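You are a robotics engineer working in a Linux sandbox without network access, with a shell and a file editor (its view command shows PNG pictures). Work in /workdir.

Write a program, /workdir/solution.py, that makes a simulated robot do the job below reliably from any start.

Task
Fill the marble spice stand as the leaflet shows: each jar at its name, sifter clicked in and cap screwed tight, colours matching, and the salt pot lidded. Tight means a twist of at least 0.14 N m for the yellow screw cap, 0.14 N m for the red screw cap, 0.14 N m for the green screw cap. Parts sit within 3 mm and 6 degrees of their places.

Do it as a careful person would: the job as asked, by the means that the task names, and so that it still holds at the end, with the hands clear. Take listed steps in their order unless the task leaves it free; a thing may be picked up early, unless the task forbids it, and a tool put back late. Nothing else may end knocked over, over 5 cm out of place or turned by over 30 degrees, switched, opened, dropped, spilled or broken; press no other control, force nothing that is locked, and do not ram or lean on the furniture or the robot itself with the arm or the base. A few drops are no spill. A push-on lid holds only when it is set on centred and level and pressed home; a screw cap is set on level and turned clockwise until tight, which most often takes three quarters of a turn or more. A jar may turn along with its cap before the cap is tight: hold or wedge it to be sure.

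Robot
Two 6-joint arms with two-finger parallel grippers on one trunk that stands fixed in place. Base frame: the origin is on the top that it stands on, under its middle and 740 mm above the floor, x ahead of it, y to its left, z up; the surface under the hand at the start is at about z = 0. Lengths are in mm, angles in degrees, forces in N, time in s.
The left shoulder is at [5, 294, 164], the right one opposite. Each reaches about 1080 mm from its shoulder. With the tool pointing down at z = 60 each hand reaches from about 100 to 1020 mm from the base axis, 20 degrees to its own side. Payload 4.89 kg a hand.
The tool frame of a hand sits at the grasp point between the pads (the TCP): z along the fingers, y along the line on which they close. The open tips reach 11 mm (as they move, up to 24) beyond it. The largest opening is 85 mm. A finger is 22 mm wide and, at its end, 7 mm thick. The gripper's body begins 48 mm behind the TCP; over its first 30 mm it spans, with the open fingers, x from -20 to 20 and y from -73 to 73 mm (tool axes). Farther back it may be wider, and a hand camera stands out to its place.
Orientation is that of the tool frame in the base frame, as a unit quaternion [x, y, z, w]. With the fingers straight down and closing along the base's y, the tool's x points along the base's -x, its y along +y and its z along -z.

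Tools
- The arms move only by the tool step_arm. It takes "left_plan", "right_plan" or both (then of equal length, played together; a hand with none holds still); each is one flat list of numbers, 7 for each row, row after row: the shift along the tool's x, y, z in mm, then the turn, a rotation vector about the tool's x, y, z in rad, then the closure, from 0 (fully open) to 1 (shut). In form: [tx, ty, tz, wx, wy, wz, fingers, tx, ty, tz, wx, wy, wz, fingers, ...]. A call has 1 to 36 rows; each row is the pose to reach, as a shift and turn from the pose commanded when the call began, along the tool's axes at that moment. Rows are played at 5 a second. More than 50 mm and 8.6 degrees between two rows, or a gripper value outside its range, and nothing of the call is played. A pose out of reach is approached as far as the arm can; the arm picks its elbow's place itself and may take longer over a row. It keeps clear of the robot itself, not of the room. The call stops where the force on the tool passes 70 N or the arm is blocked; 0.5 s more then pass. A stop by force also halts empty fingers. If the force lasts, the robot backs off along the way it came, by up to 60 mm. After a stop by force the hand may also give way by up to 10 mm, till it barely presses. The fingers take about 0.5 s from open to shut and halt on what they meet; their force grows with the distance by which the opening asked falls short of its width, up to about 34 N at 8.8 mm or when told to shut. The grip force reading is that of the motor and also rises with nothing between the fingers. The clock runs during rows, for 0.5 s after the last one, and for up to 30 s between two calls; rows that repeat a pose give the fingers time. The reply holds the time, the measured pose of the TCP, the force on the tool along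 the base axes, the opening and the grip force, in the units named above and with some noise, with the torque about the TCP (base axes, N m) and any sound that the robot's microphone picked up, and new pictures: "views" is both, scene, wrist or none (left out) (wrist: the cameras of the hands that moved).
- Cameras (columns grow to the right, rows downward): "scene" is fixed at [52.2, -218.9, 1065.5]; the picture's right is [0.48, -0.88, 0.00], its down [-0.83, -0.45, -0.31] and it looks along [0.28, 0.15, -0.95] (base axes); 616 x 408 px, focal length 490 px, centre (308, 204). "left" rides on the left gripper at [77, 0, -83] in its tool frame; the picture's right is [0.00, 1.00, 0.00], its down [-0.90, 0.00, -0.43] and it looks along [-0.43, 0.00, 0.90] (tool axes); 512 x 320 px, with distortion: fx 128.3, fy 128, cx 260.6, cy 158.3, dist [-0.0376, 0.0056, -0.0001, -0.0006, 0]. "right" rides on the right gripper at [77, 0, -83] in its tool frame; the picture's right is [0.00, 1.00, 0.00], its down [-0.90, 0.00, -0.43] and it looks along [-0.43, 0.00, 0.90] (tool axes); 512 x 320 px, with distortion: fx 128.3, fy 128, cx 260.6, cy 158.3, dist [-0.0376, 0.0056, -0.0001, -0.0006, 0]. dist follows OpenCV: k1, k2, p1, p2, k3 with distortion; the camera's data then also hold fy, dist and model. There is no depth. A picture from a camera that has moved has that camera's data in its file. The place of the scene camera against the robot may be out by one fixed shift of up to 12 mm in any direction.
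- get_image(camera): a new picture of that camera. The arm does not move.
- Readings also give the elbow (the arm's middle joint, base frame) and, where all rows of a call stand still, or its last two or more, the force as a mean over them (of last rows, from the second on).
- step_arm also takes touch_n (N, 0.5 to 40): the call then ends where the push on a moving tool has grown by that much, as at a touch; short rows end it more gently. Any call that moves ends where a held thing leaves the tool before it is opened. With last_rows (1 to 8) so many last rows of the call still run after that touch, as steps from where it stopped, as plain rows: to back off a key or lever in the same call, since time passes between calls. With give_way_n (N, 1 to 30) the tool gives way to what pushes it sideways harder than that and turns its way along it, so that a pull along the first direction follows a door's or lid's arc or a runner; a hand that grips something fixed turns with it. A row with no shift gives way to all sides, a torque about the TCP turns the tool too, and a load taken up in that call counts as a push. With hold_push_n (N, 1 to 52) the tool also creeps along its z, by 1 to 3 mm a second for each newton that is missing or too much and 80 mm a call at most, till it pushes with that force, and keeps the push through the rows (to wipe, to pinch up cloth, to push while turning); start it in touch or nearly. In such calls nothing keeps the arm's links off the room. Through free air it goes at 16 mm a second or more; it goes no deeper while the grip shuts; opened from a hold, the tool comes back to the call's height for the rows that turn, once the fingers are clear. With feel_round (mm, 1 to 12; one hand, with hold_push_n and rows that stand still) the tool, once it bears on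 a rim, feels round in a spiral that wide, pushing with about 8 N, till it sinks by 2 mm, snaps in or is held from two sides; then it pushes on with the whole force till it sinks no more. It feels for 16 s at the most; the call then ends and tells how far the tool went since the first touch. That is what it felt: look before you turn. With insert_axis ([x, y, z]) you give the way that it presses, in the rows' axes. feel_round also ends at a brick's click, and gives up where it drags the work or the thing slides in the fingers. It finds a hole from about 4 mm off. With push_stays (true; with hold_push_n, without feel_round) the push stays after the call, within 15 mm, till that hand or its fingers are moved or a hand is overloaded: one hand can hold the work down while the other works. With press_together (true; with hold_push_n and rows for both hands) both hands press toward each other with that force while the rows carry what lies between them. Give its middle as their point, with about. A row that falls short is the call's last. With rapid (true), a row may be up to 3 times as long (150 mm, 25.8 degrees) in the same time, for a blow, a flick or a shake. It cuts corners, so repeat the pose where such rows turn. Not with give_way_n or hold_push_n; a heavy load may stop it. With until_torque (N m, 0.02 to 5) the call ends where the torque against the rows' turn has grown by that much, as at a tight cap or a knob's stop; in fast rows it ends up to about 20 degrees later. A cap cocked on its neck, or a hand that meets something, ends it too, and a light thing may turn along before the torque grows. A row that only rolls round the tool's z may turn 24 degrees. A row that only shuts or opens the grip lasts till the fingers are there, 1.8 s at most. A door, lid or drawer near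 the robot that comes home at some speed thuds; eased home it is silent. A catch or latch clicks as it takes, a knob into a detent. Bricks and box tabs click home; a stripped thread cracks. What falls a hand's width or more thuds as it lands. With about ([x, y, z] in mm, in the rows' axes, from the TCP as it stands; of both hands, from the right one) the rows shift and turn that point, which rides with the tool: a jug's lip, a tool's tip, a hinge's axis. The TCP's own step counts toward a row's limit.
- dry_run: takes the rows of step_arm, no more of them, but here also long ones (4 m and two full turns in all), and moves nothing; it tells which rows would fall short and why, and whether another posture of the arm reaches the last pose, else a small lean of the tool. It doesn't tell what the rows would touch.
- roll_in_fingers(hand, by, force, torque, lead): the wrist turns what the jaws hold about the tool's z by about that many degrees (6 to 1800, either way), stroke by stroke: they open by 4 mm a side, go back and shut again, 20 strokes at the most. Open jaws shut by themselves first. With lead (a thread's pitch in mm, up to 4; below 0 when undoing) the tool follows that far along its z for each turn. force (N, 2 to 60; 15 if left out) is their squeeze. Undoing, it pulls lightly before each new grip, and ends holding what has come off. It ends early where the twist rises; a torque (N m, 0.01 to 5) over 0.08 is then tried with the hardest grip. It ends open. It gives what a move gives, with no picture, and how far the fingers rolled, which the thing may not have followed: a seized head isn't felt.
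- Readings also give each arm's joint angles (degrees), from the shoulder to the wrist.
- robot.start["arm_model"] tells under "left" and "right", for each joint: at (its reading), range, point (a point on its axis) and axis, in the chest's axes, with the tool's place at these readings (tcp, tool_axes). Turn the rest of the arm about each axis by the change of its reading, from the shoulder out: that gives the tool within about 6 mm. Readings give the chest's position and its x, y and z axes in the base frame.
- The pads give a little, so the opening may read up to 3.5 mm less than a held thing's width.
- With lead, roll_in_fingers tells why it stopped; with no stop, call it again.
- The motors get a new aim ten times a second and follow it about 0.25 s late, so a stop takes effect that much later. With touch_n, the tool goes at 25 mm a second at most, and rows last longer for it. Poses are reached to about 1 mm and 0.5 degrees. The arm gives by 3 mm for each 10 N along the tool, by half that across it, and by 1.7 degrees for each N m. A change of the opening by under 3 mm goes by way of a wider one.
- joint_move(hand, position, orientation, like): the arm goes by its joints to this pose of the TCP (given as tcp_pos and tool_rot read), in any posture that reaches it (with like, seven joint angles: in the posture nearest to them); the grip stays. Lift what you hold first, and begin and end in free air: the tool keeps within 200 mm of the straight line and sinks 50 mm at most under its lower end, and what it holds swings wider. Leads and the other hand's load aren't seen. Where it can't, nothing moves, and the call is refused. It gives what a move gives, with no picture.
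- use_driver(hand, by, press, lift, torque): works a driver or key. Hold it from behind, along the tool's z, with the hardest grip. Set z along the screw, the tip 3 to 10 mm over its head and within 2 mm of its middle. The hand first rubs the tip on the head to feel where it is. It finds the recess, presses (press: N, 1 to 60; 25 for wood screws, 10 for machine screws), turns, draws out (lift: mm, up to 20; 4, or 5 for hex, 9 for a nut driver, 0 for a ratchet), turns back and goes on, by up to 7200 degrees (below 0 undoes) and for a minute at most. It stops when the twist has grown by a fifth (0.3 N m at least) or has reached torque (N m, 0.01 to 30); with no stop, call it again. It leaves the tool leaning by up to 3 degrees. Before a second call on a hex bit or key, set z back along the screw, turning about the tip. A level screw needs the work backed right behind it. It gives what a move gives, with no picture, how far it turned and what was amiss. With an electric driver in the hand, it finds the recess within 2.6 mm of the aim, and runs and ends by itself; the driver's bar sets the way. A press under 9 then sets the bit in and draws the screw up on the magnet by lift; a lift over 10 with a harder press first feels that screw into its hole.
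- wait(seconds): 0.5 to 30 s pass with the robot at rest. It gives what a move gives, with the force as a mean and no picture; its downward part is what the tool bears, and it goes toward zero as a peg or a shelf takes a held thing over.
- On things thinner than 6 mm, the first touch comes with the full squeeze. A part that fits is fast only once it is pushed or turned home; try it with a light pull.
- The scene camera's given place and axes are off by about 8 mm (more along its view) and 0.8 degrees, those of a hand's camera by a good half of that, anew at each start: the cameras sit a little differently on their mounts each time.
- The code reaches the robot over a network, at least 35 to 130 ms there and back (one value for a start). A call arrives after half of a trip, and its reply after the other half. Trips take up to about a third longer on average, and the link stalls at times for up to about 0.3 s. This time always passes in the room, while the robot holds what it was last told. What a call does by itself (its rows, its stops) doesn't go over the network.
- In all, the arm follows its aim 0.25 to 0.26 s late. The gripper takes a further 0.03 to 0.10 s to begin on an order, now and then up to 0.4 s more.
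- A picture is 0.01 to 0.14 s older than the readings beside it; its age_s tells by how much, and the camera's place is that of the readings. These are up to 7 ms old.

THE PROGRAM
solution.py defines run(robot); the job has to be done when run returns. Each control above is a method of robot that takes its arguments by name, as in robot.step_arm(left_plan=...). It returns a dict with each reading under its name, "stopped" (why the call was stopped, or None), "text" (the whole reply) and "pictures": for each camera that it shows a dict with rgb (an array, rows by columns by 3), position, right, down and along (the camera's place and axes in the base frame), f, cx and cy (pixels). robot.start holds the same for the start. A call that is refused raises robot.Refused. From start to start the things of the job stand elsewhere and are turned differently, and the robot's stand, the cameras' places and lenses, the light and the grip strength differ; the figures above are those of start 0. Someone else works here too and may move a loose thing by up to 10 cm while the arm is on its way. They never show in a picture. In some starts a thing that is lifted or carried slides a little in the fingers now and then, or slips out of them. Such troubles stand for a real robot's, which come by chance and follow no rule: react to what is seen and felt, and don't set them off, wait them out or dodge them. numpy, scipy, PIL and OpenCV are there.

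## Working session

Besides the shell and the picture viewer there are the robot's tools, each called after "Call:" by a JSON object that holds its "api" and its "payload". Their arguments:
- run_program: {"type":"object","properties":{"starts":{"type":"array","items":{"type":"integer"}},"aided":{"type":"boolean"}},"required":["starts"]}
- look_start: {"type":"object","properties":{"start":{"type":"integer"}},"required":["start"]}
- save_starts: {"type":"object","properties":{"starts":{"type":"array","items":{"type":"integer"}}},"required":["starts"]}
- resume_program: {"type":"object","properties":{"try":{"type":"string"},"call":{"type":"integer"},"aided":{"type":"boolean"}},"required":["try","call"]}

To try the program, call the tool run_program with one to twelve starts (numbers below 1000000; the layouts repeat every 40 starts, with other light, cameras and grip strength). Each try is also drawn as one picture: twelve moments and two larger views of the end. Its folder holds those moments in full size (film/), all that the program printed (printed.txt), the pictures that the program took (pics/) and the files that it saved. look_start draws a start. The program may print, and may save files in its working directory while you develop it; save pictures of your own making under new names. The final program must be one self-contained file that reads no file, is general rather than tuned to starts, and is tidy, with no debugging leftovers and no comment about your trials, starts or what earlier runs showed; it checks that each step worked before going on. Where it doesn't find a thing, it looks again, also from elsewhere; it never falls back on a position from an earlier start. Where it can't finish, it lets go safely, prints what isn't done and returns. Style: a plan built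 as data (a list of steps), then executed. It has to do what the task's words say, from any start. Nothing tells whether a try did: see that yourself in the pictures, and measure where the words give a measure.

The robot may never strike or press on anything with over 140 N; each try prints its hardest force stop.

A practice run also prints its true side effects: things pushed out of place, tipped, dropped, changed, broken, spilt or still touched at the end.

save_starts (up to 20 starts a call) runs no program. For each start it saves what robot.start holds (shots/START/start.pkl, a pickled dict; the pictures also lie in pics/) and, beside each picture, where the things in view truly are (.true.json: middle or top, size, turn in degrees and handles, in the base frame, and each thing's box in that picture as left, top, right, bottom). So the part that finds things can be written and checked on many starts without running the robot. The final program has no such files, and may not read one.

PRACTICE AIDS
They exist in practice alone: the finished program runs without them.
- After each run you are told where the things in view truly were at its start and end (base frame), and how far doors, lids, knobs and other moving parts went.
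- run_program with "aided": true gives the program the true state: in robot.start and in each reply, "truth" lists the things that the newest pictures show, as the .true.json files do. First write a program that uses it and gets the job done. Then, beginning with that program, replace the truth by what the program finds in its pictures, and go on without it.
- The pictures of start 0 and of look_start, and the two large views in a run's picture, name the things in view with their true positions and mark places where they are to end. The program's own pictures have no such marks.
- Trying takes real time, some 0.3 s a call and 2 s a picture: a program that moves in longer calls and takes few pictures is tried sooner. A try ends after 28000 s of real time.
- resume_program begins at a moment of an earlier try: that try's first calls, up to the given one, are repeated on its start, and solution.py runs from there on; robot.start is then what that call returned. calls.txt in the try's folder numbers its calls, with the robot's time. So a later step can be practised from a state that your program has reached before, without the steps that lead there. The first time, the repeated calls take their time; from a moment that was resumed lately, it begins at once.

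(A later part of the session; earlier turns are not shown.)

```bash
cd /workdir && cat src/50_search.py src/55_edges.py
```

```text
# ----------------------------------------------------------------------- rough poses from colours

# A patch is a set of surface points with their normals and the gain for each paint seen on them.
# A sketch is a list of patches, and the corners of a body with the gains for paints just around it.
Patch = namedtuple('Patch', 'points normals gains')
Sketch = namedtuple('Sketch', 'patches corners around')
# A clue is a spot or ring of paint at one of some heights; anchor is its place on the part's axis
# and tilts holds pairs of a tilt that goes with it and the step by which to try headings.
Clue = namedtuple('Clue', 'paint heights radius anchor tilts')


def patch(faces, **gains):
    """A patch from pairs of points and their normals."""
    faces = [np.broadcast_arrays(np.reshape(points, (-1, 3)), normals) for points, normals in faces]
    return Patch(*map(np.vstack, zip(*faces)), gains)


def jar_sketch(part):
    def faces(heights):
        return [(grid([22], (-11, 0, 11), z) @ turn(Z, angle).T, turn(Z, angle) @ X)
                for z in heights for angle in (0, 90, 180, 270)]

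    white, coloured = {'pale': 0.3, part.paint: -0.2}, {part.paint: 0.3, 'pale': -0.15}
    neck = [(ring(8) * 18 + Z * 80, ring(8)), (ring(10) * 17 + Z * 88, Z)]
    ends = [(ring(4) * 14, -Z), (ring(4, 0.5) * 26 + Z * 62, Z)]
    return Sketch([patch(neck, **white), patch(faces((40, 51)), **white),
                   patch(faces((59,)), **coloured),
                   patch(faces((12, 29, 67)) + ends, **coloured)],
                  part.corners()[::2], {part.paint: -0.3, 'pale': -0.15})


def part_sketch(part):
    if part.kind is JAR:
        return jar_sketch(part)
    piece = max(part.kind.pieces, key=lambda p: p.radius)
    rim = ring(12) * (piece.radius - 2.5)
    ends = rim if part.kind is POT else np.vstack([rim, ring(6) * piece.radius * 0.65])
    faces = [(ends + Z * piece.top, Z), (ends + Z * piece.bottom, -Z)]
    faces += [(ring(10) * p.radius + Z * z, ring(10))
              for p in part.kind.pieces for z in np.arange(p.bottom + 5, p.top - 3, 11)]
    return Sketch([patch(faces, **{part.paint: 1})], part.corners(), {part.paint: -1})


def stand_sketch():
    frame = [(grid(np.linspace(-145, 145, 9), [32], STAND_TOP), Z),
             (grid(np.linspace(-148, 148, 5), (-30, -10, 12), STAND_TOP), Z)]
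    strips = [patch([(grid((x - 14, x, x + 14), [STRIP_Y], STAND_TOP), Z)], **{colour: 0.1})
              for colour, x in POCKETS.items()]
    pockets = patch([(grid(list(POCKETS.values()), (-8, 8), STAND_TOP), Z)], white=-0.2)
    corners = np.array(list(itertools.product((-160, 160), (-45, 45), (0, STAND_TOP))), float)
    return Sketch([patch(frame, white=0.8), pockets] + strips, corners, {'white': -0.5})


def leaflet_sketch():
    lean, half = turn(Y, LEAFLET_LEAN), LEAFLET_WIDTH / 2
    across = np.linspace(-1, 1, 11) * (half - 12)

    def face(ys, heights):
        return [(grid([0], ys, z) @ lean.T, lean @ -X) for z in heights]

    return Sketch([patch(face(across, [9]), white=0.5),
                   patch(face((half - 8, 8 - half), (20, 50, 80)), white=0.5),
                   patch([(grid([-12], across, 0), Z)], white=-0.5),
                   patch(face((half + 14, -half - 14), (10, 30, 50)), white=-0.5)], None, {})


def slab_sketch(half, height, paint):
    outline = ring(40) / np.abs(ring(40)).max(axis=1, keepdims=True)
    return Sketch([patch([(outline * (half - side * inset) + Z * height, Z) for inset in (4, 12)],
                         **{paint: side}) for side in (1, -1)], None, {})


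def likeness(views, sketch, poses):
    """How well each of the poses makes the sketch agree with the views; 1 is a full match."""
    axes, origins = poses[:, :3, :3].transpose(0, 2, 1), poses[:, None, :3, 3]
    sums = np.zeros((2, len(sketch.patches) + 1, len(poses)))

    def add(index, view, pixels, weights, gains):
        weights = weights * pick_up(view.unblocked, pixels)
        values = sum(gain * pick_up(view.layer(paint), pixels) for paint, gain in gains.items())
        sums[:, index] += (weights * values).mean(axis=1), weights.mean(axis=1)

    for view in views:
        nearness = (300 / np.linalg.norm(view.eye - origins, axis=2)) ** 2
        for index, (points, normals, gains) in enumerate(sketch.patches):
            points = points @ axes + origins
            facing = (unit(view.eye - points) * (normals @ axes)).sum(axis=2)
            add(index, view, view.pixels(points), ramp(facing, 0.1, 0.6) * nearness, gains)
        if sketch.around:
            corners, out = view.pixels(sketch.corners @ axes + origins), ring(14)[:, :2]
            outline = np.take_along_axis(corners, (corners @ out.T).argmax(axis=1)[..., None], 1)
            outline = outline + 2.0 * out
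            between = [outline + share * (np.roll(outline, 1, axis=1) - outline)
                       for share in (0, 1 / 3, 2 / 3)]
            add(-1, view, np.hstack(between), nearness, sketch.around)
    return (sums[0] / (sums[1] + 0.02)).sum(axis=0)


def evolve(views, sketch, poses, spread, pivot=np.zeros(3), rounds=7):
    """Breed the best of the poses by ever smaller random changes; gives the pose and its score."""
    random = np.random.default_rng(0)
    poses = np.array(poses)
    scores = likeness(views, sketch, poses)
    for size in np.geomspace(1, 0.2, rounds):
        best = np.argsort(-scores)[:10]
        changes = random.normal(size=(120, 6)) * spread * size
        steps = np.tile(np.eye(4), (len(changes), 1, 1))
        steps[:, :3, :3] = Rotation.from_rotvec(np.radians(changes[:, 3:])).as_matrix()
        steps[:, :3, 3] = changes[:, :3] + pivot - steps[:, :3, :3] @ pivot
        young = np.repeat(poses[best], len(changes) // len(best), axis=0) @ steps
        poses = np.concatenate([poses[best], young])
        scores = np.r_[scores[best], likeness(views, sketch, young)]
    return poses[scores.argmax()], scores.max()


def mosaic(views, points, image_of):
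    """The mean over the views of an image's values at a grid of points."""
    total, weight = 0, 0.05
    for view in views:
        pixels = view.pixels(points)
        share = pick_up(view.unblocked, pixels) * (300 / np.linalg.norm(points - view.eye, axis=2)) ** 2
        total, weight = total + share * pick_up(image_of(view), pixels), weight + share
    return total / weight


def clues(part):
    """What gives the part away when it stands or leans, and when it lies."""
    standing, lying = ((0, 360), (20, 45)), ((90, 15), (68, 30))
    if part.kind is JAR:
        return [Clue('pale', (88, 96), 17, 88, standing), Clue(part.paint, (35,), 0, 20, lying)]
    if part.kind is POT:
        return [Clue('blue', (55, 63), 20, 55, standing), Clue('blue', (30,), 0, 27, lying)]
    height = part.kind.grips[0].height
    return [Clue(part.paint, (height + 6,), 0, height, standing)]


def spots(views, clue, obstacles, near, count=6):
    """Places outside the obstacles where a spot or ring of the clue's paint stands out."""
    step = 4
    radii = np.hypot(*np.mgrid[-10:11, -10:11]) * step
    inner = np.exp(-((radii - clue.radius) / (4 if clue.radius else 14)) ** 2)
    outer = np.exp(-((radii - clue.radius) / (12 if clue.radius else 34)) ** 2)
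    found = []
    for z in clue.heights:
        points = grid(range(-60, 680, step), range(-660, 700, step), z)
        contrast = cv2.filter2D(mosaic(views, points, lambda view: view.layer(clue.paint)), -1,
                                inner / inner.sum() - outer / outer.sum())
        peaks = (contrast == cv2.dilate(contrast, np.ones((9, 9)))) & (contrast > 0.05)
        found += zip(contrast[peaks], points[peaks])
    chosen = []
    for _, point in sorted(found, key=lambda spot: -spot[0]):
        if (len(chosen) < count and obstacles.gaps(np.r_[point, 6][None])[0] > 0
                and (near is None or np.linalg.norm((point - near)[:2]) < 150)
                and all(np.linalg.norm((point - other)[:2]) > 25 for other in chosen)):
            chosen.append(point)
    return chosen


def resting_poses(part, clue, spot):
    """Poses in which the part might rest so that its clue shows at spot."""
    poses = []
    for tilt, step in clue.tilts:
        for yaw in range(0, 90, 15) if part.kind is JAR and tilt == 0 else range(0, 360, step):
            axes = turn(Z, yaw) @ turn(Y, tilt)
            pose = make_pose(spot - axes[:, 2] * clue.anchor, axes)
            pose = shifted(pose, Z * (BOARD_TOP / 2 - part.lowest(pose)))
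            poses += [shifted(pose, shift) for shift in [0 * X, *ring(5) * (4 if clue.radius else 8)]]
    return poses


def best_views(views, point, obstacles, count):
    """The nearest of the views that show the surroundings of point."""
    around = point + np.vstack([ring(6) * 25, [Z * 25]])
    views = [view for view in views if view.sees(around, obstacles).mean() > 0.7]
    return sorted(views, key=lambda view: np.linalg.norm(view.eye - point))[:count]


def search_stand(views):
    random = np.random.default_rng(0)
    sketch = stand_sketch()
    poses = np.array([make_pose((x, y, 0), turn(Z, yaw)) for x, y, yaw in
                      random.uniform((130, -280, 0), (480, 300, 180), (3000, 3))])
    found = []
    for pose in poses[np.argsort(-likeness(views, sketch, poses))[:4]]:
        for yaw in (0, 180):
            starts = [pose @ make_pose(X * x, turn(Z, yaw)) for x in range(-90, 91, 15)]
            found.append(evolve(views, sketch, starts, (14, 10, 0, 0, 0, 6)))
    return max(found, key=lambda match: match[1])


def search_level(views, sketch, xs, ys, yaws=(0,)):
    """The best pose for a thing that stands about square to the robot."""
    poses = [make_pose(point, turn(Z, yaw))
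             for point in grid(xs, ys, 0).reshape(-1, 3) for yaw in yaws]
    return evolve(views, sketch, poses, (8, 8, 0, 0, 0, 4), rounds=9)


def search_left_wall(views):
    """Where the pale wall begins at the counter's left end."""
    ys = np.arange(540, 900, 5)
    white = np.median(mosaic(views, grid(range(150, 550, 20), ys, 0), lambda v: v.hsv[2]), axis=0)
    return ys[gaussian_filter1d(np.log(white + 0.1), 2, order=1).argmax()]


# ------------------------------------------------------------------------- exact poses from edges

# An edge is a set of points with the direction that leads out of the shape; the cue weighs red,
# green and blue so that their sum drops on the way out.
Edges = namedtuple('Edges', 'points outward along cues')
Sighting = namedtuple('Sighting', 'view points pixels normals share')

CUES = {'yellow': (0.5, 0.5, -1), 'red': (1, -0.5, -0.5), 'green': (-0.5, 1, -0.5),
        'blue': (-0.7, -0.3, 1), 'brown': (1, 0, -1), 'white': (0.1, 0.2, 0.7),
        'light': (0.35, 0.35, 0.2)}
FAINTEST_EDGE = 3.0


def edges_of(points, outward, along, cue):
    return Edges(*np.broadcast_arrays(points, outward, along, np.array(CUES[cue], float)))


def joined(edges):
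    return Edges(*map(np.vstack, zip(*edges)))


def rectangle_edges(middle, a, b, counts, cue):
    """The sides of the rectangle middle +- a +- b, without their ends."""
    return joined([edges_of(middle + side * out + np.linspace(-1, 1, count + 2)[1:-1, None] * along,
                            side * unit(out), unit(along), cue)
                   for along, out, count in ((a, b, counts[0]), (b, a, counts[1]))
                   for side in (1, -1)])


def stand_edges(eye):
    top = Z * STAND_TOP
    return joined([rectangle_edges(top, X * STAND_HALF[0], Y * STAND_HALF[1], (36, 12), 'white')]
                  + [rectangle_edges(top + (x, STRIP_Y, 0), X * STRIP_HALF[0], Y * STRIP_HALF[1],
                                     (7, 2), colour) for colour, x in POCKETS.items()])


def stand_ends(eye):
    """Those edges of the stand that tell its place lengthwise."""
    edges = stand_edges(eye)
    return Edges(*(field[np.abs(edges.outward[:, 0]) > 0.5] for field in edges))


def drum_edges(eye, piece, cue):
    """The outline of a cylinder as seen from eye, and the rim of its top where that is lit."""
    out = ring(36)
    along, near = np.cross(Z, out), out @ eye > piece.radius
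    edges = []
    for z, up in ((piece.top, 1), (piece.bottom, -1)):
        rim = out * piece.radius + Z * z
        if (eye[2] - z) * up < 0:
            edges.append(edges_of(rim[near], Z * up, along[near], cue))
        else:
            edges.append(edges_of(rim[~near], out[~near], along[~near], cue))
            if up > 0:
                edges.append(edges_of(rim[near], out[near], along[near], 'light'))
    spread = np.degrees(np.arccos(min(piece.radius / np.hypot(*eye[:2]), 1)))
    heights = np.arange(piece.bottom + 3, piece.top - 2, 4.0)[:, None]
    for angle in (spread, -spread) if spread > 25 else ():
        side = turn(Z, heading(eye) + angle) @ X
        edges.append(edges_of(side * piece.radius + Z * heights, side, Z, cue))
    return joined(edges)


def jar_edges(eye):
    """The white neck and the white fields of the labels."""
    body, neck = JAR.pieces
    edges = [drum_edges(eye, neck, 'white')]
    if eye[2] > neck.top + 20:
        out = ring(24)
        edges.append(edges_of(out * NECK_BORE + Z * neck.top, -out, np.cross(Z, out), 'white'))
    for out in ring(4):
        middle = out * body.radius + Z * LABEL_HEIGHT
        if unit(eye - middle) @ out > 0.2:
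            edges.append(rectangle_edges(middle, np.cross(Z, out) * LABEL_HALF[0],
                                         Z * LABEL_HALF[1], (12, 4), 'white'))
    edges = joined(edges)
    core = Solids([box((-20, -20, 0), (20, 20, body.top - 5)), rod(Z * 70, Z * 85, NECK_BORE - 1)])
    return Edges(*(field[~core.hide(eye, edges.points)] for field in edges))


def pot_edges(eye):
    """The rim of the pot; its glossy wall counts only where it is seen from the side."""
    wall, out = POT.pieces[0], ring(30)
    if unit(eye - Z * wall.top)[2] < 0.6:
        return drum_edges(eye, wall, 'blue')
    along, far = np.cross(Z, out), out @ eye < wall.radius
    rim, bore = out * wall.radius + Z * wall.top, out * POT_BORE + Z * wall.top
    return joined([edges_of(rim, out, along, 'white'), edges_of(rim[far], out[far], along[far], 'blue'),
                   edges_of(bore[far], -out[far], along[far], 'white'),
                   edges_of(bore[~far], -out[~far], along[~far], 'blue')])


def part_edges(part, eye):
    if part.kind in (JAR, POT):
        return jar_edges(eye) if part.kind is JAR else pot_edges(eye)
    edges = []
    for piece in part.kind.pieces:
        outline = drum_edges(eye, piece, part.colour)
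        others = [rod(Z * p.bottom, Z * p.top, p.radius) for p in part.kind.pieces if p != piece]
        if others:
            beside = outline.points + 1.5 * outline.outward
            lost = Solids(others).hide(eye, eye + 2 * (beside - eye))
            if piece.radius == max(p.radius for p in part.kind.pieces):
                lost &= outline.points[:, 2] != piece.top
                lost |= Solids(others).hide(eye, outline.points)
            outline = Edges(*(field[~lost] for field in outline))
        edges.append(outline)
    return joined(edges)


def sight(view, shape, pose, reach, obstacles):
    """Look for the edges of shape up to reach pixels beside where pose puts them."""
    edges = shape(apply(inverse(pose), view.eye))
    seen = view.sees(apply(pose, edges.points), obstacles)
    points, outward, along, cues = (field[seen] for field in edges)
    if len(points) < 8:
        return None
    pixels, beside, ahead = (view.pixels(apply(pose, points + step)) for step in (0, outward, along))
    normals = unit(ahead - pixels) @ [[0, 1], [-1, 0]]
    normals *= np.sign(((beside - pixels) * normals).sum(axis=1, keepdims=True))
    offsets = np.arange(-reach - 2, reach + 2.01, 0.25)
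    probes = (pixels[:, None] + offsets[:, None] * normals[:, None]).astype(np.float32)
    colours = cv2.remap(view.rgb, probes, None, cv2.INTER_CUBIC, borderMode=cv2.BORDER_REPLICATE)
    drop = -4 * gaussian_filter1d((colours * cues[:, None]).sum(axis=2), 2, axis=1, order=1)
    inner = drop[:, 8:-8]
    peaks = (inner >= drop[:, 7:-9]) & (inner > drop[:, 9:-7]) & (inner > FAINTEST_EDGE)
    best = (peaks * inner * (1 - 0.6 * (offsets[8:-8] / reach) ** 2)).argmax(axis=1) + 8
    found = peaks.any(axis=1)
    before, at, after = (drop[found, best[found] + i] for i in (-1, 0, 1))
    offset = offsets[best[found]] + 0.125 * (before - after) / (before - 2 * at + after)
    return Sighting(view, points[found], pixels[found] + offset[:, None] * normals[found],
                    normals[found], 1 / len(points))


def misfit(sighting, pose, mount=None):
    pixels = sighting.view.pixels(apply(pose, sighting.points), mount)
    return ((pixels - sighting.pixels) * sighting.normals).sum(axis=1)


def support(views, shape, pose, obstacles):
    """For each view, the share of the visible edges that lie right where pose puts them."""
    sightings = [sight(view, shape, pose, 2.5, obstacles) for view in views]
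    return [(np.abs(misfit(s, pose)) < 0.8).sum() * s.share for s in sightings if s]


def agreement(views, shape, pose, obstacles=None):
    return np.mean(support(views, shape, pose, obstacles) or [0])


def robust_step(residuals, prior, scale):
    """The parameters that make residuals small, heeding outliers little and prior lightly."""
    values = np.zeros(len(prior))
    start = residuals(values)
    slope = np.array([(residuals(step) - start) / 0.01 for step in 0.01 * np.eye(len(prior))]).T
    for _ in range(8):
        weighted = slope.T / (1 + ((start + slope @ values) / scale) ** 2)
        values = -np.linalg.solve(weighted @ slope + np.diag(prior), weighted @ start)
    return values


def fit_edges(views, shape, pose, free, obstacles=None, reaches=(4, 3, 2, 2, 1.5, 1.5)):
    """Move pose till the edges match; free lists the ways it may move, along its own axes."""
    ways = np.eye(6)[list(free)]
    for reach in reaches:
        sightings = [s for s in (sight(v, shape, pose, reach, obstacles) for v in views) if s]
        if sum(len(s.points) for s in sightings) < 8:
            break
        pivot = make_pose(Z * np.vstack([s.points for s in sightings])[:, 2].mean())

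        def moved(values):
            return pose @ pivot @ small_pose(values @ ways) @ inverse(pivot)

        pose = moved(robust_step(lambda v: np.concatenate([misfit(s, moved(v)) for s in sightings]),
                                 ways @ [1, 1, 1, 3, 3, 3] * reach ** 3 / 200, reach / 4))
    return pose


def calibrate(hand, views, stand, obstacles):
    """Find how the hand's camera sits on its mount, from views of the stand; gives the stand."""
    ways = np.eye(6)[[0, 1, 5]]
    for reach in (9, 7, 5, 4, 3, 2, 1.5, 1.5):
        sightings = [s for s in (sight(v, stand_edges, stand, reach, obstacles) for v in views) if s]
        step = robust_step(lambda v: np.concatenate(
            [misfit(s, stand @ small_pose(v[6:] @ ways), hand.mount + v[:6]) for s in sightings]),
            np.r_[np.full(3, 0.05), np.full(3, 2.0), np.full(3, 0.01)], reach / 5)
        hand.mount += step[:6]
        stand = stand @ small_pose(step[6:] @ ways)
    return stand
```

```bash
cd /workdir && cat src/60_find.py src/90_plan.py
```

```text
# --------------------------------------------------------------------------------- finding things

Match = namedtuple('Match', 'score part pose flat')
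# A vantage puts the camera at a bearing and radius from the thing to be seen, with the hand at a
# height and yaw.  Bearing and yaw count from the direction in which the arm reaches out.
Vantage = namedtuple('Vantage', 'bearing radius height yaw')

CLOSE_BY = [Vantage(90, 100, CRUISE, 0), Vantage(-90, 100, CRUISE, 0), Vantage(180, 80, CRUISE, 0)]
ALL_ROUND = [Vantage(120, 90, CRUISE, -60), Vantage(180, 120, 200, 0), Vantage(240, 90, CRUISE, 60)]
FROM_AFAR = [Vantage(120, 140, 220, -45), Vantage(180, 100, 240, 0), Vantage(240, 140, 220, 45)]
# Place, yaw and pitch of the left tool for a survey of the counter; the right one mirrors them.
SURVEY = [((390, 170, 250), 0, 0), ((420, 290, 260), 0, 22), ((390, 400, 250), 0, 0),
          ((300, 300, 260), -60, -20), ((330, 130, 230), -10, -35)]
OUTSKIRTS = [((470, 480, 230), 20, 10), ((400, 560, 230), 60, 0), ((440, 60, 230), -20, 20),
             ((200, 150, 230), -80, 0), ((120, 170, 250), -110, 0)]
GOOD_MATCH, GOOD_SUPPORT, FAINT_LIKENESS = 0.36, 0.55, 0.33


def best_of(matches):
    return max(matches, key=lambda match: match.score, default=None)


def measure(views, room, part, guess):
    """The part's exact pose near guess: flat on counter or board if that fits, else as it is."""
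    obstacles, shape = room.obstacles([part]), partial(part_edges, part)
    top = Z * part.kind.pieces[-1 if part.kind is not LID else 1].top

    def fit(pose, flat, reaches):
        pose = fit_edges(views, shape, pose, (0, 1, 5) if flat else range(6), obstacles, reaches)
        return Match(agreement(views, shape, pose, obstacles), part, pose, flat)

    best = fit(guess, False, (4, 3, 2, 2, 1.5, 1.5))
    place, axes = apply(best.pose, top) * [1, 1, 0], level(best.pose)[:3, :3]
    over_counter = obstacles.gaps(np.r_[place + Z * BOARD_TOP, 0][None])[0] > 0
    if over_counter and tilt_of(best.pose) < 60 and best.pose[2, 3] < BOARD_TOP + 30:
        flat = best_of(fit(make_pose(place + Z * z, axes), True, (4, 3, 2, 1.5))
                       for z in (0, BOARD_TOP))
        best = best_of([best, fit(flat.pose, False, (2, 2, 1.5, 1.5))])
        on_edge = -1 < room.beside_boards(place[None])[0] < part.kind.pieces[0].radius - 3
        if flat.score > best.score - (0.0 if on_edge else 0.12) or tilt_of(best.pose) < 4:
            best = flat
    rivals = [p for p in room.parts.values() if p.kind is part.kind]
    alike = {p: likeness(views, part_sketch(p), best.pose[None])[0] for p in rivals}
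    return best._replace(score=best.score * alike[part] * (alike[part] == max(alike.values())))


def candidates(views, room, part, near=None):
    """Matches for the part wherever one of its clues shows."""
    obstacles, sketch, matches = room.obstacles([part]), part_sketch(part), []
    for clue in clues(part):
        for spot in spots(views, clue, obstacles, near):
            shown = best_views(views, spot, obstacles, 5)
            if len(shown) >= 2:
                pose, score = evolve(shown, sketch, resting_poses(part, clue, spot),
                                     (4, 4, 4, 8, 8, 8), Z * clue.anchor)
                if score > 0.3:
                    matches.append(measure(shown, room, part, pose))
    return matches


def adopt(match):
    match.part.pose, match.part.flat = match.pose, match.flat


def place_parts(views, room, parts):
    """Give each of the parts its best match whose place is not taken by a better one."""
    for part in parts:
        part.pose = None
    matches = [match for part in parts for match in candidates(views, room, part)]
    for match in sorted(matches, key=lambda match: -match.score):
        middle = apply(match.pose, Z * match.part.height / 2)
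        if (match.part.pose is None and match.score > GOOD_MATCH / 2
                and room.obstacles().gaps(np.r_[middle, 8][None])[0] > 0):
            adopt(match)


def hands_by_nearness(rig, point):
    return sorted(rig.hands, key=lambda hand: hand.distance_to(point))


def look_at(hands, point, vantage, without=()):
    """A view of point from as near to the vantage as one of the hands can get, or None."""
    def cost(option):
        rank, swerve, farther, yaw, pitch = option
        return 3 * rank + abs(swerve) / 35 + farther / 50 + abs(yaw) / 60 + abs(pitch) / 25

    room = hands[0].room
    obstacles = room.obstacles([hand.load for hand in hands])
    in_between = room.obstacles([*without, *(hand.load for hand in hands)])
    around = point + ring(6) * 25
    options = itertools.product(range(len(hands)), (0, 35, -35, 70, -70), (0, 50, 110),
                                (0, 40, -40, 80, -80, 120, -120, 180), (0, 20, -20, 45))
    for rank, swerve, farther, yaw, pitch in sorted(options, key=cost):
        hand = hands[rank]
        ahead = hand.bearing_of(point)
        eye = point + turn(Z, ahead + vantage.bearing + swerve) @ X * (vantage.radius + farther)
        axes = pointing_down(ahead + vantage.yaw + yaw, pitch)
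        pose = hand.raised(make_pose((eye - axes @ CAMERA) * [1, 1, 0], axes), vantage.height)
        posture = hand.posture_at(pose)
        if (hand.clear([posture], obstacles, 8)
                and Outlook(hand, pose, posture).sees(around, in_between).mean() > 0.8
                and hand.reach(pose)):
            return View(hand)
    return None


def look_over(hands, point, vantages, without=()):
    views = (look_at(hands, point, vantage, without) for vantage in vantages)
    return [view for view in views if view]


def survey(rig, stations):
    views = []
    for hand in rig.hands:
        side = -MIRROR[hand.side][1]
        for place, yaw, pitch in stations:
            pose = make_pose(np.array(place) * [1, side, 1], pointing_down(yaw * side, pitch))
            if hand.reach(pose):
                views.append(View(hand))
    return views


def place_furniture(views, room):
    room.leaflet, _ = search_level(views, leaflet_sketch(), range(420, 600, 12),
                                   range(-220, 260, 15))
    room.dish, _ = search_level(views, slab_sketch(DISH_HALF, 15, 'blue'), range(500, 700, 12),
                                range(300, 760, 12))
    room.left_wall = search_left_wall(views)
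    for side, half in BOARD_HALVES.items():
        ys = -MIRROR[side][1] * np.arange(120, 520, 20)
        room.boards[side], _ = search_level(views, slab_sketch(half, BOARD_TOP, 'light'),
                                            range(200, 460, 20), ys, range(-24, 25, 12))


def get_bearings(rig):
    """Survey the counter, calibrate both cameras on the stand and find the parts."""
    room = rig.room
    for hand in rig.hands:
        hand.slide(shifted(hand.pose, Z * max(340 - hand.pose[2, 3], 0)))
        hand.slide(shifted(hand.pose, X * min(400 - hand.pose[0, 3], 0)))
    for _ in range(4):
        views = survey(rig, SURVEY)
        place_furniture(views, room)
        room.stand, _ = search_stand(views)
        obstacles = room.obstacles(['stand'])
        for hand in rig.hands:
            views += look_over([hand], apply(room.stand, Z * STAND_TOP), ALL_ROUND, ['stand'])
            own = [view for view in views if view.side == hand.side]
            room.stand = calibrate(hand, own, room.stand, obstacles)
        if np.percentile(support(views, stand_edges, room.stand, obstacles) or [0], 15) > GOOD_SUPPORT:
            place_furniture(views, room)
            place_parts(views, room, room.parts.values())
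            return
        for hand in rig.hands:
            hand.mount[:] = 0
    raise Trouble('the stand is not to be found')


def review(views, room, parts):
    """Follow the stand and those of the parts that the views show to have been moved."""
    if likeness(views, stand_sketch(), room.stand[None]) < FAINT_LIKENESS:
        locate_stand(views, room)
    for part in parts:
        shown = best_views(views, part.middle, room.obstacles([part]), 3)
        if len(shown) >= 2 and likeness(shown, part_sketch(part), part.pose[None]) < FAINT_LIKENESS:
            match = best_of(candidates(views, room, part, part.middle))
            if match and match.score > GOOD_MATCH:
                adopt(match)


def inspect(rig, part):
    """Look the part over from close by; tells whether it is now known well enough to be gripped."""
    before = part.middle
    views = look_over(hands_by_nearness(rig, before), before, CLOSE_BY, [part])
    if len(views) < 2:
        return False
    review(views, rig.room, [p for p in rig.room.loose_parts() if p is not part])
    match = best_of([measure(views, rig.room, part, part.pose),
                     *candidates(views, rig.room, part, before)])
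    if match.score < GOOD_MATCH:
        return False
    adopt(match)
    agreed = support(views, partial(part_edges, part), part.pose, rig.room.obstacles([part]))
    return np.linalg.norm(part.middle - before) < 30 and min(agreed) > 0.4


def search_around(rig, part):
    if part.pose is not None:
        views = look_over(hands_by_nearness(rig, part.middle), part.middle, FROM_AFAR, [part])
        match = best_of(candidates(views, rig.room, part))
        if match and match.score > GOOD_MATCH / 2:
            adopt(match)


def search_everywhere(rig, part):
    views = survey(rig, SURVEY + OUTSKIRTS)
    place_furniture(views, rig.room)
    if not track_stand(views, rig.room, rig.room.stand):
        locate_stand(views, rig.room)
    place_parts(views, rig.room, [p for p in rig.room.parts.values() if not p.fitted])


def find(rig, part):
    """Make sure of the part's pose, searching ever wider if it is not where it was."""
    for search in (None, search_around, search_everywhere):
        if search:
            search(rig, part)
        if part.pose is not None and any(inspect(rig, part) for _ in range(2)):
            return
    raise Trouble(f'the {part.name} is not to be found')


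def track_stand(views, room, guess):
    """Refine the stand's pose; tells whether the views show it about where it is guessed."""
    before = room.stand
    room.place_stand(guess)
    obstacles = room.obstacles(['stand'])
    pose = fit_edges(views, stand_edges, guess, (0, 1, 5), obstacles, (4, 3, 2, 1.5, 1.5))
    seen = all(agreement(views, shape, pose, obstacles) > GOOD_SUPPORT
               for shape in (stand_edges, stand_ends))
    room.place_stand(pose if seen else before)
    return seen


def locate_stand(views, room):
    """Search the views for the stand; tells whether they show it."""
    pose = fit_edges(views, stand_edges, search_stand(views)[0], (0, 1, 5), None, (8, 6, 4))
    return track_stand(views, room, pose)


def find_stand(hand):
    room = hand.room
    for _ in range(3):
        views = look_over([hand], apply(room.stand, Z * STAND_TOP), FROM_AFAR, ['stand'])
        if locate_stand(views, room):
            return
    raise Trouble('the stand is not to be found')


def track_part(view, room, part, pose, without=()):
    """The pose shifted over the counter till it fits the view, and the support for it there."""
    obstacles, shape = room.obstacles([part, *without]), partial(part_edges, part)
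    upright = tilt_of(pose) < 1
    pose = fit_edges([view], shape, pose, (0, 1, 5) if upright else (0, 1, 2), obstacles,
                     (4, 3, 2, 1.5))
    return pose, agreement([view], shape, pose, obstacles)


# ------------------------------------------------------------------------------------- the plan

Step = namedtuple('Step', 'skill part')

ATTEMPTS = 6
PLAN = [
    Step(stand_in_pocket, 'turmeric jar'),
    Step(stand_in_pocket, 'paprika jar'),
    Step(stand_in_pocket, 'parsley jar'),
    Step(click_in, 'yellow sifter'),
    Step(click_in, 'red sifter'),
    Step(click_in, 'green sifter'),
    Step(screw_tight, 'yellow cap'),
    Step(screw_tight, 'red cap'),
    Step(screw_tight, 'green cap'),
    Step(stand_in_pocket, 'salt pot'),
    Step(press_home, 'salt pot lid'),
]


def carry_out(rig, step):
    part = rig.room.parts[step.part]
    for _ in range(ATTEMPTS):
        try:
            recover(rig)
            step.skill(rig, part)
        except Trouble as trouble:
            part.fitted = False
            print(f'{step.part}: {trouble}')
        else:
            part.fitted, part.pose = True, rig.room.seat(part)
            return
    raise Trouble(f'giving up on the {step.part}')


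def clear_hands(rig):
    """Let go of what is held, on a free spot if it can be done, and take both hands home."""
    for put_away in (set_down, set_down, set_down_here):
        try:
            recover(rig, put_away)
            for hand in rig.hands + rig.hands[:1]:
                hand.retire(next(hand.perches()))
            return
        except Trouble as trouble:
            print(trouble)


def run(robot):
    rig = Rig(robot)
    try:
        get_bearings(rig)
        for step in PLAN:
            carry_out(rig, step)
    except Trouble as trouble:
        print(trouble)
    clear_hands(rig)
    undone = [step.part for step in PLAN if not rig.room.parts[step.part].fitted]
    print(f'Not done: {", ".join(undone)}' if undone else 'The spice stand is filled.')
```

```bash
cd /workdir && cat src/70_grasp.py src/80_skills.py
```

```text
# --------------------------------------------------------------------- picking up and setting down

# A grasp is a hand, a grip, the opening to come with, the tool's pose and the part's pose in it.
Grasp = namedtuple('Grasp', 'hand grip opening pose hold')

OWN_GROUND = 265.0      # this near to its base an arm is in the way of the other one
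LEANS = [0] + [side * lean for lean in (15, 30, 40, 50, 60, 70) for side in (1, -1)]
CROSSWISE = [side * lean for lean in (75, 90, 105, 120, 135) for side in (1, -1)]


def holding(grip, lean):
    """The pose in the tool of a part gripped with the fingers leaning so far from its axis.

    In a shallow grip, leaning fingers bear near their lower corner.  None if too little bears.
    """
    angle, aside = np.radians(abs(lean)), 4.0 * np.sign(lean) * (grip.depth < 10)
    drop = grip.depth + 2.6 - (11 - abs(aside)) * np.sin(angle)
    depth = min(grip.depth, drop / max(abs(np.cos(angle)), 0.01))
    axes = pointing_down(0, lean)
    place = Z * grip.height - axes @ (aside, 0, tip_reach(grip.width) - depth)
    return inverse(make_pose(place, axes)) if depth > 1.8 else None


def standoff(part, hold):
    """How far the fingers must go back to be well clear of a part held thus."""
    return tip_reach(0) - apply(hold, part.corners())[:, 2].min() + 12


def spun(pose, yaw):
    return pose @ make_pose(axes=turn(Z, yaw))


def yaw_of(pose):
    return heading(np.cross(pose[:3, 1], Z))


def awkwardness(hand, pose, obstacles):
    """A cost for bending the wrist and for coming near to things; infinite if out of reach."""
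    posture = hand.posture_at(pose)
    if not hand.clear([posture], obstacles, 2):
        return np.inf
    yaw = wrapped(yaw_of(pose) - hand.bearing_of(pose[:3, 3]))
    return (abs(yaw) / 90 + ((180 - tilt_of(pose)) / 45) ** 2
            + max(16 - posture.room_gap(obstacles), 0) / 5 + max(12 - posture.self_gap(), 0) / 5)


def above_ground(room, pose, narrow, wide):
    """Whether the corners of the finger tips stay off counter and boards between two openings."""
    corners = apply(pose, [(x, side * (width / 2 + out), tip_reach(width))
                           for width in np.linspace(narrow, wide, 4)
                           for x in (-11, 11) for side in (-1, 1) for out in (0, 7.5)])
    return np.all(corners[:, 2] > room.ground(corners, 3) + 0.8)


def way_in(hand, pose, back):
    return [hand.raised(backed(pose, back)), backed(pose, back), pose]


def grasps(hands, part, grips, leans):
    """The possible grasps with these hands, grips and leans, the best first."""
    room, options = hands[0].room, []
    obstacles = room.obstacles([part, *room.under(part)])
    for (rank, hand), grip, lean, slack in itertools.product(enumerate(hands), grips, leans,
                                                             (24, 12)):
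        hold, opening = holding(grip, lean), grip.width + slack
        for yaw in range(0, 360, grip.step) if hold is not None else ():
            pose = spun(part.pose, yaw) @ inverse(hold)
            if abs(pose[2, 1]) < 0.4 and above_ground(room, pose, grip.width, opening):
                repeats = sum(np.exp(-rows_needed(pose, old) / 4) for old in part.tried)
                cost = (awkwardness(hand.supposing(opening), pose, obstacles) + 2 * rank
                        + 2 * grips.index(grip) + (lean / 45) ** 2 + 6 * abs(pose[2, 1])
                        + (24 - slack) / 6 + 3 * repeats)
                options += [(cost, Grasp(hand, grip, opening, pose, hold))] * int(cost < np.inf)
    for _, grasp in sorted(options, key=lambda option: option[0]):
        hand = grasp.hand.supposing(grasp.opening)
        laden = hand.supposing(grasp.grip.width, part, grasp.hold)
        way = way_in(hand, grasp.pose, standoff(part, grasp.hold))
        if (hand.can_pass(way, obstacles) and hand.has_room(way)
                and laden.can_pass([way[1], laden.raised(way[1])], obstacles, -2)):
            yield grasp


def seat_pose(hand, part, grip, hold):
    """The best pose for the tool to bring the part, held thus, to its seat; None if none works."""
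    room = hand.room
    obstacles = room.obstacles([part, *room.stack(part)])
    laden, bare = hand.supposing(grip.width, part, hold), hand.supposing(grip.width + 12)
    poses = [spun(room.seat(part), yaw) @ inverse(hold) for yaw in range(0, 360, grip.step)]
    costs = np.array([awkwardness(bare, pose, obstacles) for pose in poses])
    if part.kind is CAP:
        costs = np.max([np.roll(costs, steps) for steps in range(-6, 7)], axis=0) + costs / 10
    for cost, pose in sorted(zip(costs, poses), key=lambda option: option[0]):
        if cost < np.inf and bare.can_pass([laden.raised(pose), pose], obstacles):
            return pose
    return None


def free_spots(room, part):
    """Level places with room around them and in easy reach, the nearest to the part first."""
    points = grid(range(220, 541, 20), range(-480, 481, 20), 0).reshape(-1, 3)
    points[:, 2] = room.ground(points)
    gaps = room.obstacles([part]).gaps(np.c_[points + 12 * Z, np.zeros(len(points))])
    distances = np.linalg.norm((points - part.middle)[:, :2], axis=1)
    from_base = np.hypot(points[:, 0] - SHOULDER[0], np.abs(points[:, 1]) + SHOULDER[1])
    off_edges = np.abs(room.beside_boards(points) - 6) > 40
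    good = (gaps > 55) & off_edges & (from_base > OWN_GROUND + 10) & (distances > 40)
    chosen = []
    for point in points[good][np.argsort((distances - 4 * np.minimum(gaps, 100))[good])]:
        if all(np.linalg.norm(point - other) > 50 for other in chosen):
            chosen.append(point)
    return chosen[:12]


def rest_pose(hand, part, grip, hold, tilt=0):
    """A pose for the tool that puts the part, held thus, on a free spot; None if none works.

    With a tilt of 90 the part is laid down, so that it is easy to raise from there.
    """
    room = hand.room
    obstacles, back = room.obstacles([part]), standoff(part, hold)
    laden, bare = hand.supposing(grip.width, part, hold), hand.supposing(grip.width + 16)
    for spot in free_spots(room, part):
        options = []
        for yaw, spin in itertools.product(range(0, 360, 30), (0, 180) if tilt else [0]):
            axes = turn(Z, yaw) @ turn(Y, tilt) @ turn(Z, spin)
            rest = make_pose(spot - axes[:, 2] * part.height / 2, axes)
            rest = shifted(rest, Z * (spot[2] - part.lowest(rest)))
            cost = awkwardness(bare, rest @ inverse(hold), obstacles)
            if tilt:
                raising = spun(rest, spin) @ inverse(holding(grip, 45))
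                cost += min(awkwardness(h.supposing(grip.width + 24), raising, obstacles)
                            for h in hand.rig.hands)
            options.append((cost, rest @ inverse(hold)))
        for cost, pose in sorted(options, key=lambda option: option[0]):
            way = way_in(bare, pose, back)
            if (cost < np.inf and above_ground(room, pose, grip.width, bare.width)
                    and bare.can_pass(way, obstacles, 6) and bare.has_room(way)
                    and laden.can_pass([laden.raised(pose), pose], obstacles, 6)):
                return pose
    return None


def take(part, grasp):
    """Close the fingers on the part, checking on the way that it is still there."""
    hand, room, back = grasp.hand, grasp.hand.room, standoff(part, grasp.hold)
    part.tried.append(grasp.pose)
    hand.set_fingers(grasp.opening)
    top, before, pose = way_in(hand, grasp.pose, back)
    hand.travel(top, [before, pose])
    hand.lower(before)
    expected = grasp.pose @ grasp.hold
    seen, agreed = track_part(View(hand), room, part, expected)
    if agreed < 0.4 or np.linalg.norm(difference(expected, seen)[:3]) > 5:
        raise Trouble(f'the {part.name} is not where it was')
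    part.pose = seen if part.flat else expected
    pose = part.pose @ inverse(grasp.hold)
    hand.settle(backed(pose, back))
    hand.lower(pose)
    hand.settle(pose)
    hand.set_fingers(0)
    if abs(hand.width - grasp.grip.width) > 3:
        raise Trouble(f'the fingers have not closed on the {part.name} as they should')
    hand.load, hand.grip, hand.hold = part, grasp.grip, inverse(hand.pose) @ part.pose
    hand.hold[1, 3] -= apply(hand.hold, Z * grasp.grip.height)[1]


def check_hold(hand, view):
    """Follow the load if it has slid down in the fingers."""
    part, grip, view = hand.load, hand.grip, view.of_load()
    down = unit(-view.tool[2, :3] * [1, 0, 1])
    holds = np.array([shifted(hand.hold, down * slide)
                      for slide in np.arange(part.height - grip.height + grip.depth)])
    alike = likeness([view], part_sketch(part), view.tool @ holds)
    if alike.max() > alike[0] + 0.2:
        agreed = [agreement([view], partial(part_edges, part), pose) for pose in view.tool @ holds]
        hand.hold = holds[np.argmax(alike + agreed)]


def release(hand, slack=12):
    hand.load.pose, hand.load = hand.pose @ hand.hold, None
    hand.set_fingers(hand.grip.width + slack)


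def set_down_here(hand):
    """Lower the load till it rests on something, and let go of it."""
    back = standoff(hand.load, hand.hold)
    hand.feel(shifted(hand.pose, Z * (-10 - hand.underside(hand.pose))), 3, shift=2)
    release(hand, 16)
    hand.withdraw(back)


def set_down(hand):
    """Put the load on a free, level spot, upright if it can be done, and let go of it."""
    part = hand.load
    check_hold(hand, View(hand))
    poses = (rest_pose(hand, part, hand.grip, hand.hold, tilt) for tilt in (0, 90))
    pose = next((pose for pose in poses if pose is not None), None)
    if pose is None:
        raise Trouble(f'there is no place to set the {part.name} down')
    hand.travel(hand.raised(pose), way_in(hand, pose, standoff(part, hand.hold)))
    if hand.feel(shifted(pose, Z * 14)):
        spot = apply(pose @ hand.hold, Z * part.height / 2) * [1, 1, 0]
        hand.room.touched.append(rod(spot, spot + Z * 30, 30))
        raise Trouble('something stands on the spot that seemed free')
    set_down_here(hand)


def handlings(part):
    """Grips, leans and destination for each way to handle the part, the most direct first."""
    main = part.kind.grips[:1]
    if part.flat:
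        yield main, [0], seat_pose
    if tilt_of(part.pose) < 45:
        yield part.kind.grips, LEANS, rest_pose
    else:
        yield main, LEANS, rest_pose
        yield main, CROSSWISE, partial(rest_pose, tilt=90)


def choose_grasp(rig, part):
    """A grasp, or None, and whether it serves for the seat.

    A hand keeps away from the other one's base if it can.
    """
    both = hands_by_nearness(rig, part.middle)
    for hands in [both] if both[0].distance_to(part.middle) > OWN_GROUND else [both[:1], both[1:]]:
        for grips, leans, destination in handlings(part):
            useless = set()
            for grasp in grasps(hands, part, grips, leans):
                key = grasp.hand, grasp.hold.tobytes()
                if key not in useless:
                    if destination(grasp.hand, part, grasp.grip, grasp.hold) is not None:
                        return grasp, destination is seat_pose
                    useless.add(key)
    return None, False


def draw_out(rig, part):
    """Slide a low part that is too near to an arm's base outward, with shut fingers on its top."""
    hand, top = hands_by_nearness(rig, part.middle)[0], apply(part.pose, Z * part.height)
    obstacles, shut, ahead = rig.room.obstacles([part]), hand.supposing(0), hand.bearing_of(top)
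    for aside, lean, swerve, yaw in itertools.product(
            (3, 6, 9), (-45, 45, -55, 55, -65, 65), (0, 30, -30, 60, -60), range(0, 360, 15)):
        axes, pull = pointing_down(yaw, lean), turn(Z, ahead + swerve) @ X * 35
        corner = axes @ (11 * np.sign(lean), 0, tip_reach(0))
        pose = make_pose(top + aside * turn(Z, ahead) @ X - corner, axes)
        way = way_in(shut, pose, 25) + [shifted(pose, pull), shifted(pose, pull + Z * 30)]
        swept = place_balls(shifted(part.pose, pull), part.balls())
        if (part.kind not in (JAR, POT) and obstacles.gaps(swept).min() > 4
                and shut.can_pass(way, obstacles)):
            hand.set_fingers(0)
            hand.travel(way[0], way)
            hand.lower(way[1])
            hand.lower(shifted(pose, Z * 6))
            if hand.feel(shifted(pose, Z * -5), 3, shift=2):
                pressed = shifted(hand.pose, Z * -2)
                hand.play([pressed] + straight(pressed, shifted(pressed, pull), 4))
                part.pose = shifted(part.pose, pull)
            hand.slide(shifted(hand.pose, Z * 15))
            hand.withdraw(25)
            return
    raise Trouble(f'the {part.name} is out of reach')


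# ------------------------------------------------------------------------------- fitting the parts

TIGHT = 0.25            # N m
THREAD_PITCH = 3.0


def look_at_seat(hand, part, yaw):
    """Look straight down on the part's seat, following the stand if it has been moved."""
    room = hand.room
    for _ in range(3):
        seat = apply(room.seat(part), Z * part.height * part.fitted)
        point = np.r_[seat[:2], max(seat[2] + 10, STAND_TOP)]
        yaw_here = wrapped(yaw - hand.bearing_of(point))
        view = look_at([hand], point, Vantage(yaw_here + 180, 20, CRUISE + 10, yaw_here),
                       ['stand', part, *room.stack(part)])
        if view and track_stand([view], room, room.stand):
            return view
        find_stand(hand)
    raise Trouble('the stand does not show as it should')


def note_play(view, room, vessel):
    """Measure how a jar or pot sits in its pocket; tells whether it shows there."""
    pose, agreed = track_part(view, room, vessel, room.seat(vessel))
    play = room.play[vessel.pocket] @ inverse(room.seat(vessel)) @ pose
    if agreed < 0.35 or np.linalg.norm(play[:3, 3]) > 3:
        return False
    room.play[vessel.pocket] = make_pose(play[:3, 3])
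    room.place_stand(room.stand)
    return True


def lower_onto_seat(hand):
    """Lower the load till it rests on its seat, feeling round for the way in if it catches."""
    room, part, kind = hand.room, hand.load, hand.load.kind
    check_hold(hand, View(hand))
    for _ in range(3):
        pose = seat_pose(hand, part, hand.grip, hand.hold)
        if pose is None:
            break
        view = look_at_seat(hand, part, yaw_of(pose))
        check_hold(hand, view)
        if len(room.stack(part)) == 1:
            note_play(view, room, room.stack(part)[0])
        pose = seat_pose(hand, part, hand.grip, hand.hold)
        if pose is None:
            break
        hand.travel(hand.raised(pose, max(CRUISE, kind.seat + kind.lead_in + 15)))
        hover = shifted(pose, Z * (kind.lead_in + 5))
        if not hand.feel(hover):
            hand.settle(hover)
            touched = hand.feel(shifted(pose, Z * -7), 7, shift=3)
            if touched and hand.pose[2, 3] - pose[2, 3] > kind.resting:
                hand.play([hand.pose], hold_push_n=10, feel_round=3)
            if touched and -4 < hand.pose[2, 3] - pose[2, 3] <= kind.resting:
                return
        hand.withdraw()
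    raise Trouble(f'the {part.name} does not go onto its seat')


def is_seated(room, part):
    offset = inverse(room.seat(part)) @ part.pose
    return np.hypot(*offset[:2, 3]) < 3 and abs(offset[2, 3]) < part.kind.resting and tilt_of(offset) < 5


def seated_grasp(rig, part):
    """A grasp for a part that rests on its seat already, or None."""
    grip, proud = part.kind.grips[0], part.pose[2, 3] - part.kind.seat
    for hand in hands_by_nearness(rig, part.middle):
        pose = seat_pose(hand, part, grip, holding(grip, 0))
        if pose is not None:
            pose = shifted(pose, Z * max(proud, 0))
            return Grasp(hand, grip, grip.width + 12, pose, holding(grip, 0))
    return None


def set_on(rig, part):
    """Bring the part onto its seat; gives the hand, which still holds it there.

    A part that leans, lies or is hard to get at is first stood on a free spot.  A sifter or cap
    that is on its jar already is not lifted, since the jar might come along.
    """
    for _ in range(6):
        find(rig, part)
        grasp = part.kind in (SIFTER, CAP) and is_seated(rig.room, part) and seated_grasp(rig, part)
        if grasp:
            take(part, grasp)
            return grasp.hand
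        grasp, direct = choose_grasp(rig, part)
        if grasp is None:
            draw_out(rig, part)
            continue
        take(part, grasp)
        grasp.hand.withdraw(standoff(part, grasp.hold))
        if direct:
            lower_onto_seat(grasp.hand)
            return grasp.hand
        set_down(grasp.hand)
    raise Trouble(f'the {part.name} will not stand level')


def press(hand, part, force):
    """Press on the part with shut fingers; gives how far it then stands proud of its seat."""
    top = apply(hand.room.seat(part), Z * (part.height + tip_reach(0)))
    pose = make_pose(top, pointing_down(yaw_of(hand.pose)))
    hand.slide(shifted(pose, Z * 14))
    hand.set_fingers(0)
    hand.settle(shifted(pose, Z * 14))
    hand.feel(shifted(pose, Z * (-6 - force / 2)), force, shift=2)
    proud = hand.pose[2, 3] - pose[2, 3]
    hand.withdraw()
    return proud


def roll(hand, degrees):
    """Turn the cap between the fingers; tells whether it became tight."""
    reply = hand.rig.call('roll_in_fingers', hand=hand.side, by=degrees, force=25,
                          torque=TIGHT if degrees > 0 else 4 * TIGHT,
                          lead=THREAD_PITCH * np.sign(degrees))
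    return 'torque asked for' in str(reply['stopped'])


def stand_in_pocket(rig, part):
    hand = set_on(rig, part)
    release(hand)
    hand.withdraw()
    part.fitted = True
    view = look_at_seat(hand, part, yaw_of(hand.pose))
    if not (note_play(view, rig.room, part) or inspect(rig, part) and is_seated(rig.room, part)):
        raise Trouble(f'the {part.name} does not show in its pocket')


def click_in(rig, part):
    hand = set_on(rig, part)
    release(hand)
    if abs(press(hand, part, 15)) > 1.2:
        raise Trouble(f'the {part.name} has not clicked in')


def screw_tight(rig, part):
    hand = set_on(rig, part)
    grip_pose = hand.pose
    tight = roll(hand, 900) or roll(hand, 360)
    part.pose, hand.load, hand.opening = rig.room.seat(part), None, hand.width
    proud = press(hand, part, 6)
    if tight and proud > 1.5:
        unscrew(hand, part, grip_pose)
        raise Trouble(f'the {part.name} has jammed on its neck')
    if not tight or proud < -2.5:
        raise Trouble(f'the {part.name} is not tight')


def unscrew(hand, part, pose):
    hand.set_fingers(hand.grip.width + 16)
    hand.lower(pose)
    roll(hand, -720)
    if abs(hand.width - hand.grip.width) < 3:
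        hand.load, hand.opening = part, 0.0
    else:
        hand.opening = hand.width


def press_home(rig, part):
    hand = set_on(rig, part)
    release(hand)
    if abs(press(hand, part, 30)) > 1.5:
        raise Trouble(f'the {part.name} is not home')
    room = rig.room
    view = look_at_seat(hand, part, yaw_of(hand.pose))
    part.pose, agreed = track_part(view, room, part, room.seat(part), room.stack(part))
    offset = apply(inverse(room.stand), part.middle) - X * POCKETS[part.pocket]
    if agreed > GOOD_SUPPORT and np.hypot(*offset[:2]) > 2.3:
        raise Trouble(f'the {part.name} is not centred')


def recover(rig, put_away=set_down):
    """Bring both hands, empty, to cruising height."""
    for hand in rig.hands:
        if hand.load:
            hand.withdraw()
            put_away(hand)
        if hand.opening == 0 and hand.width > 2:
            hand.set_fingers(hand.width + 14)
        if hand.underside(hand.pose) < CRUISE - 5:
            hand.withdraw(15)
```

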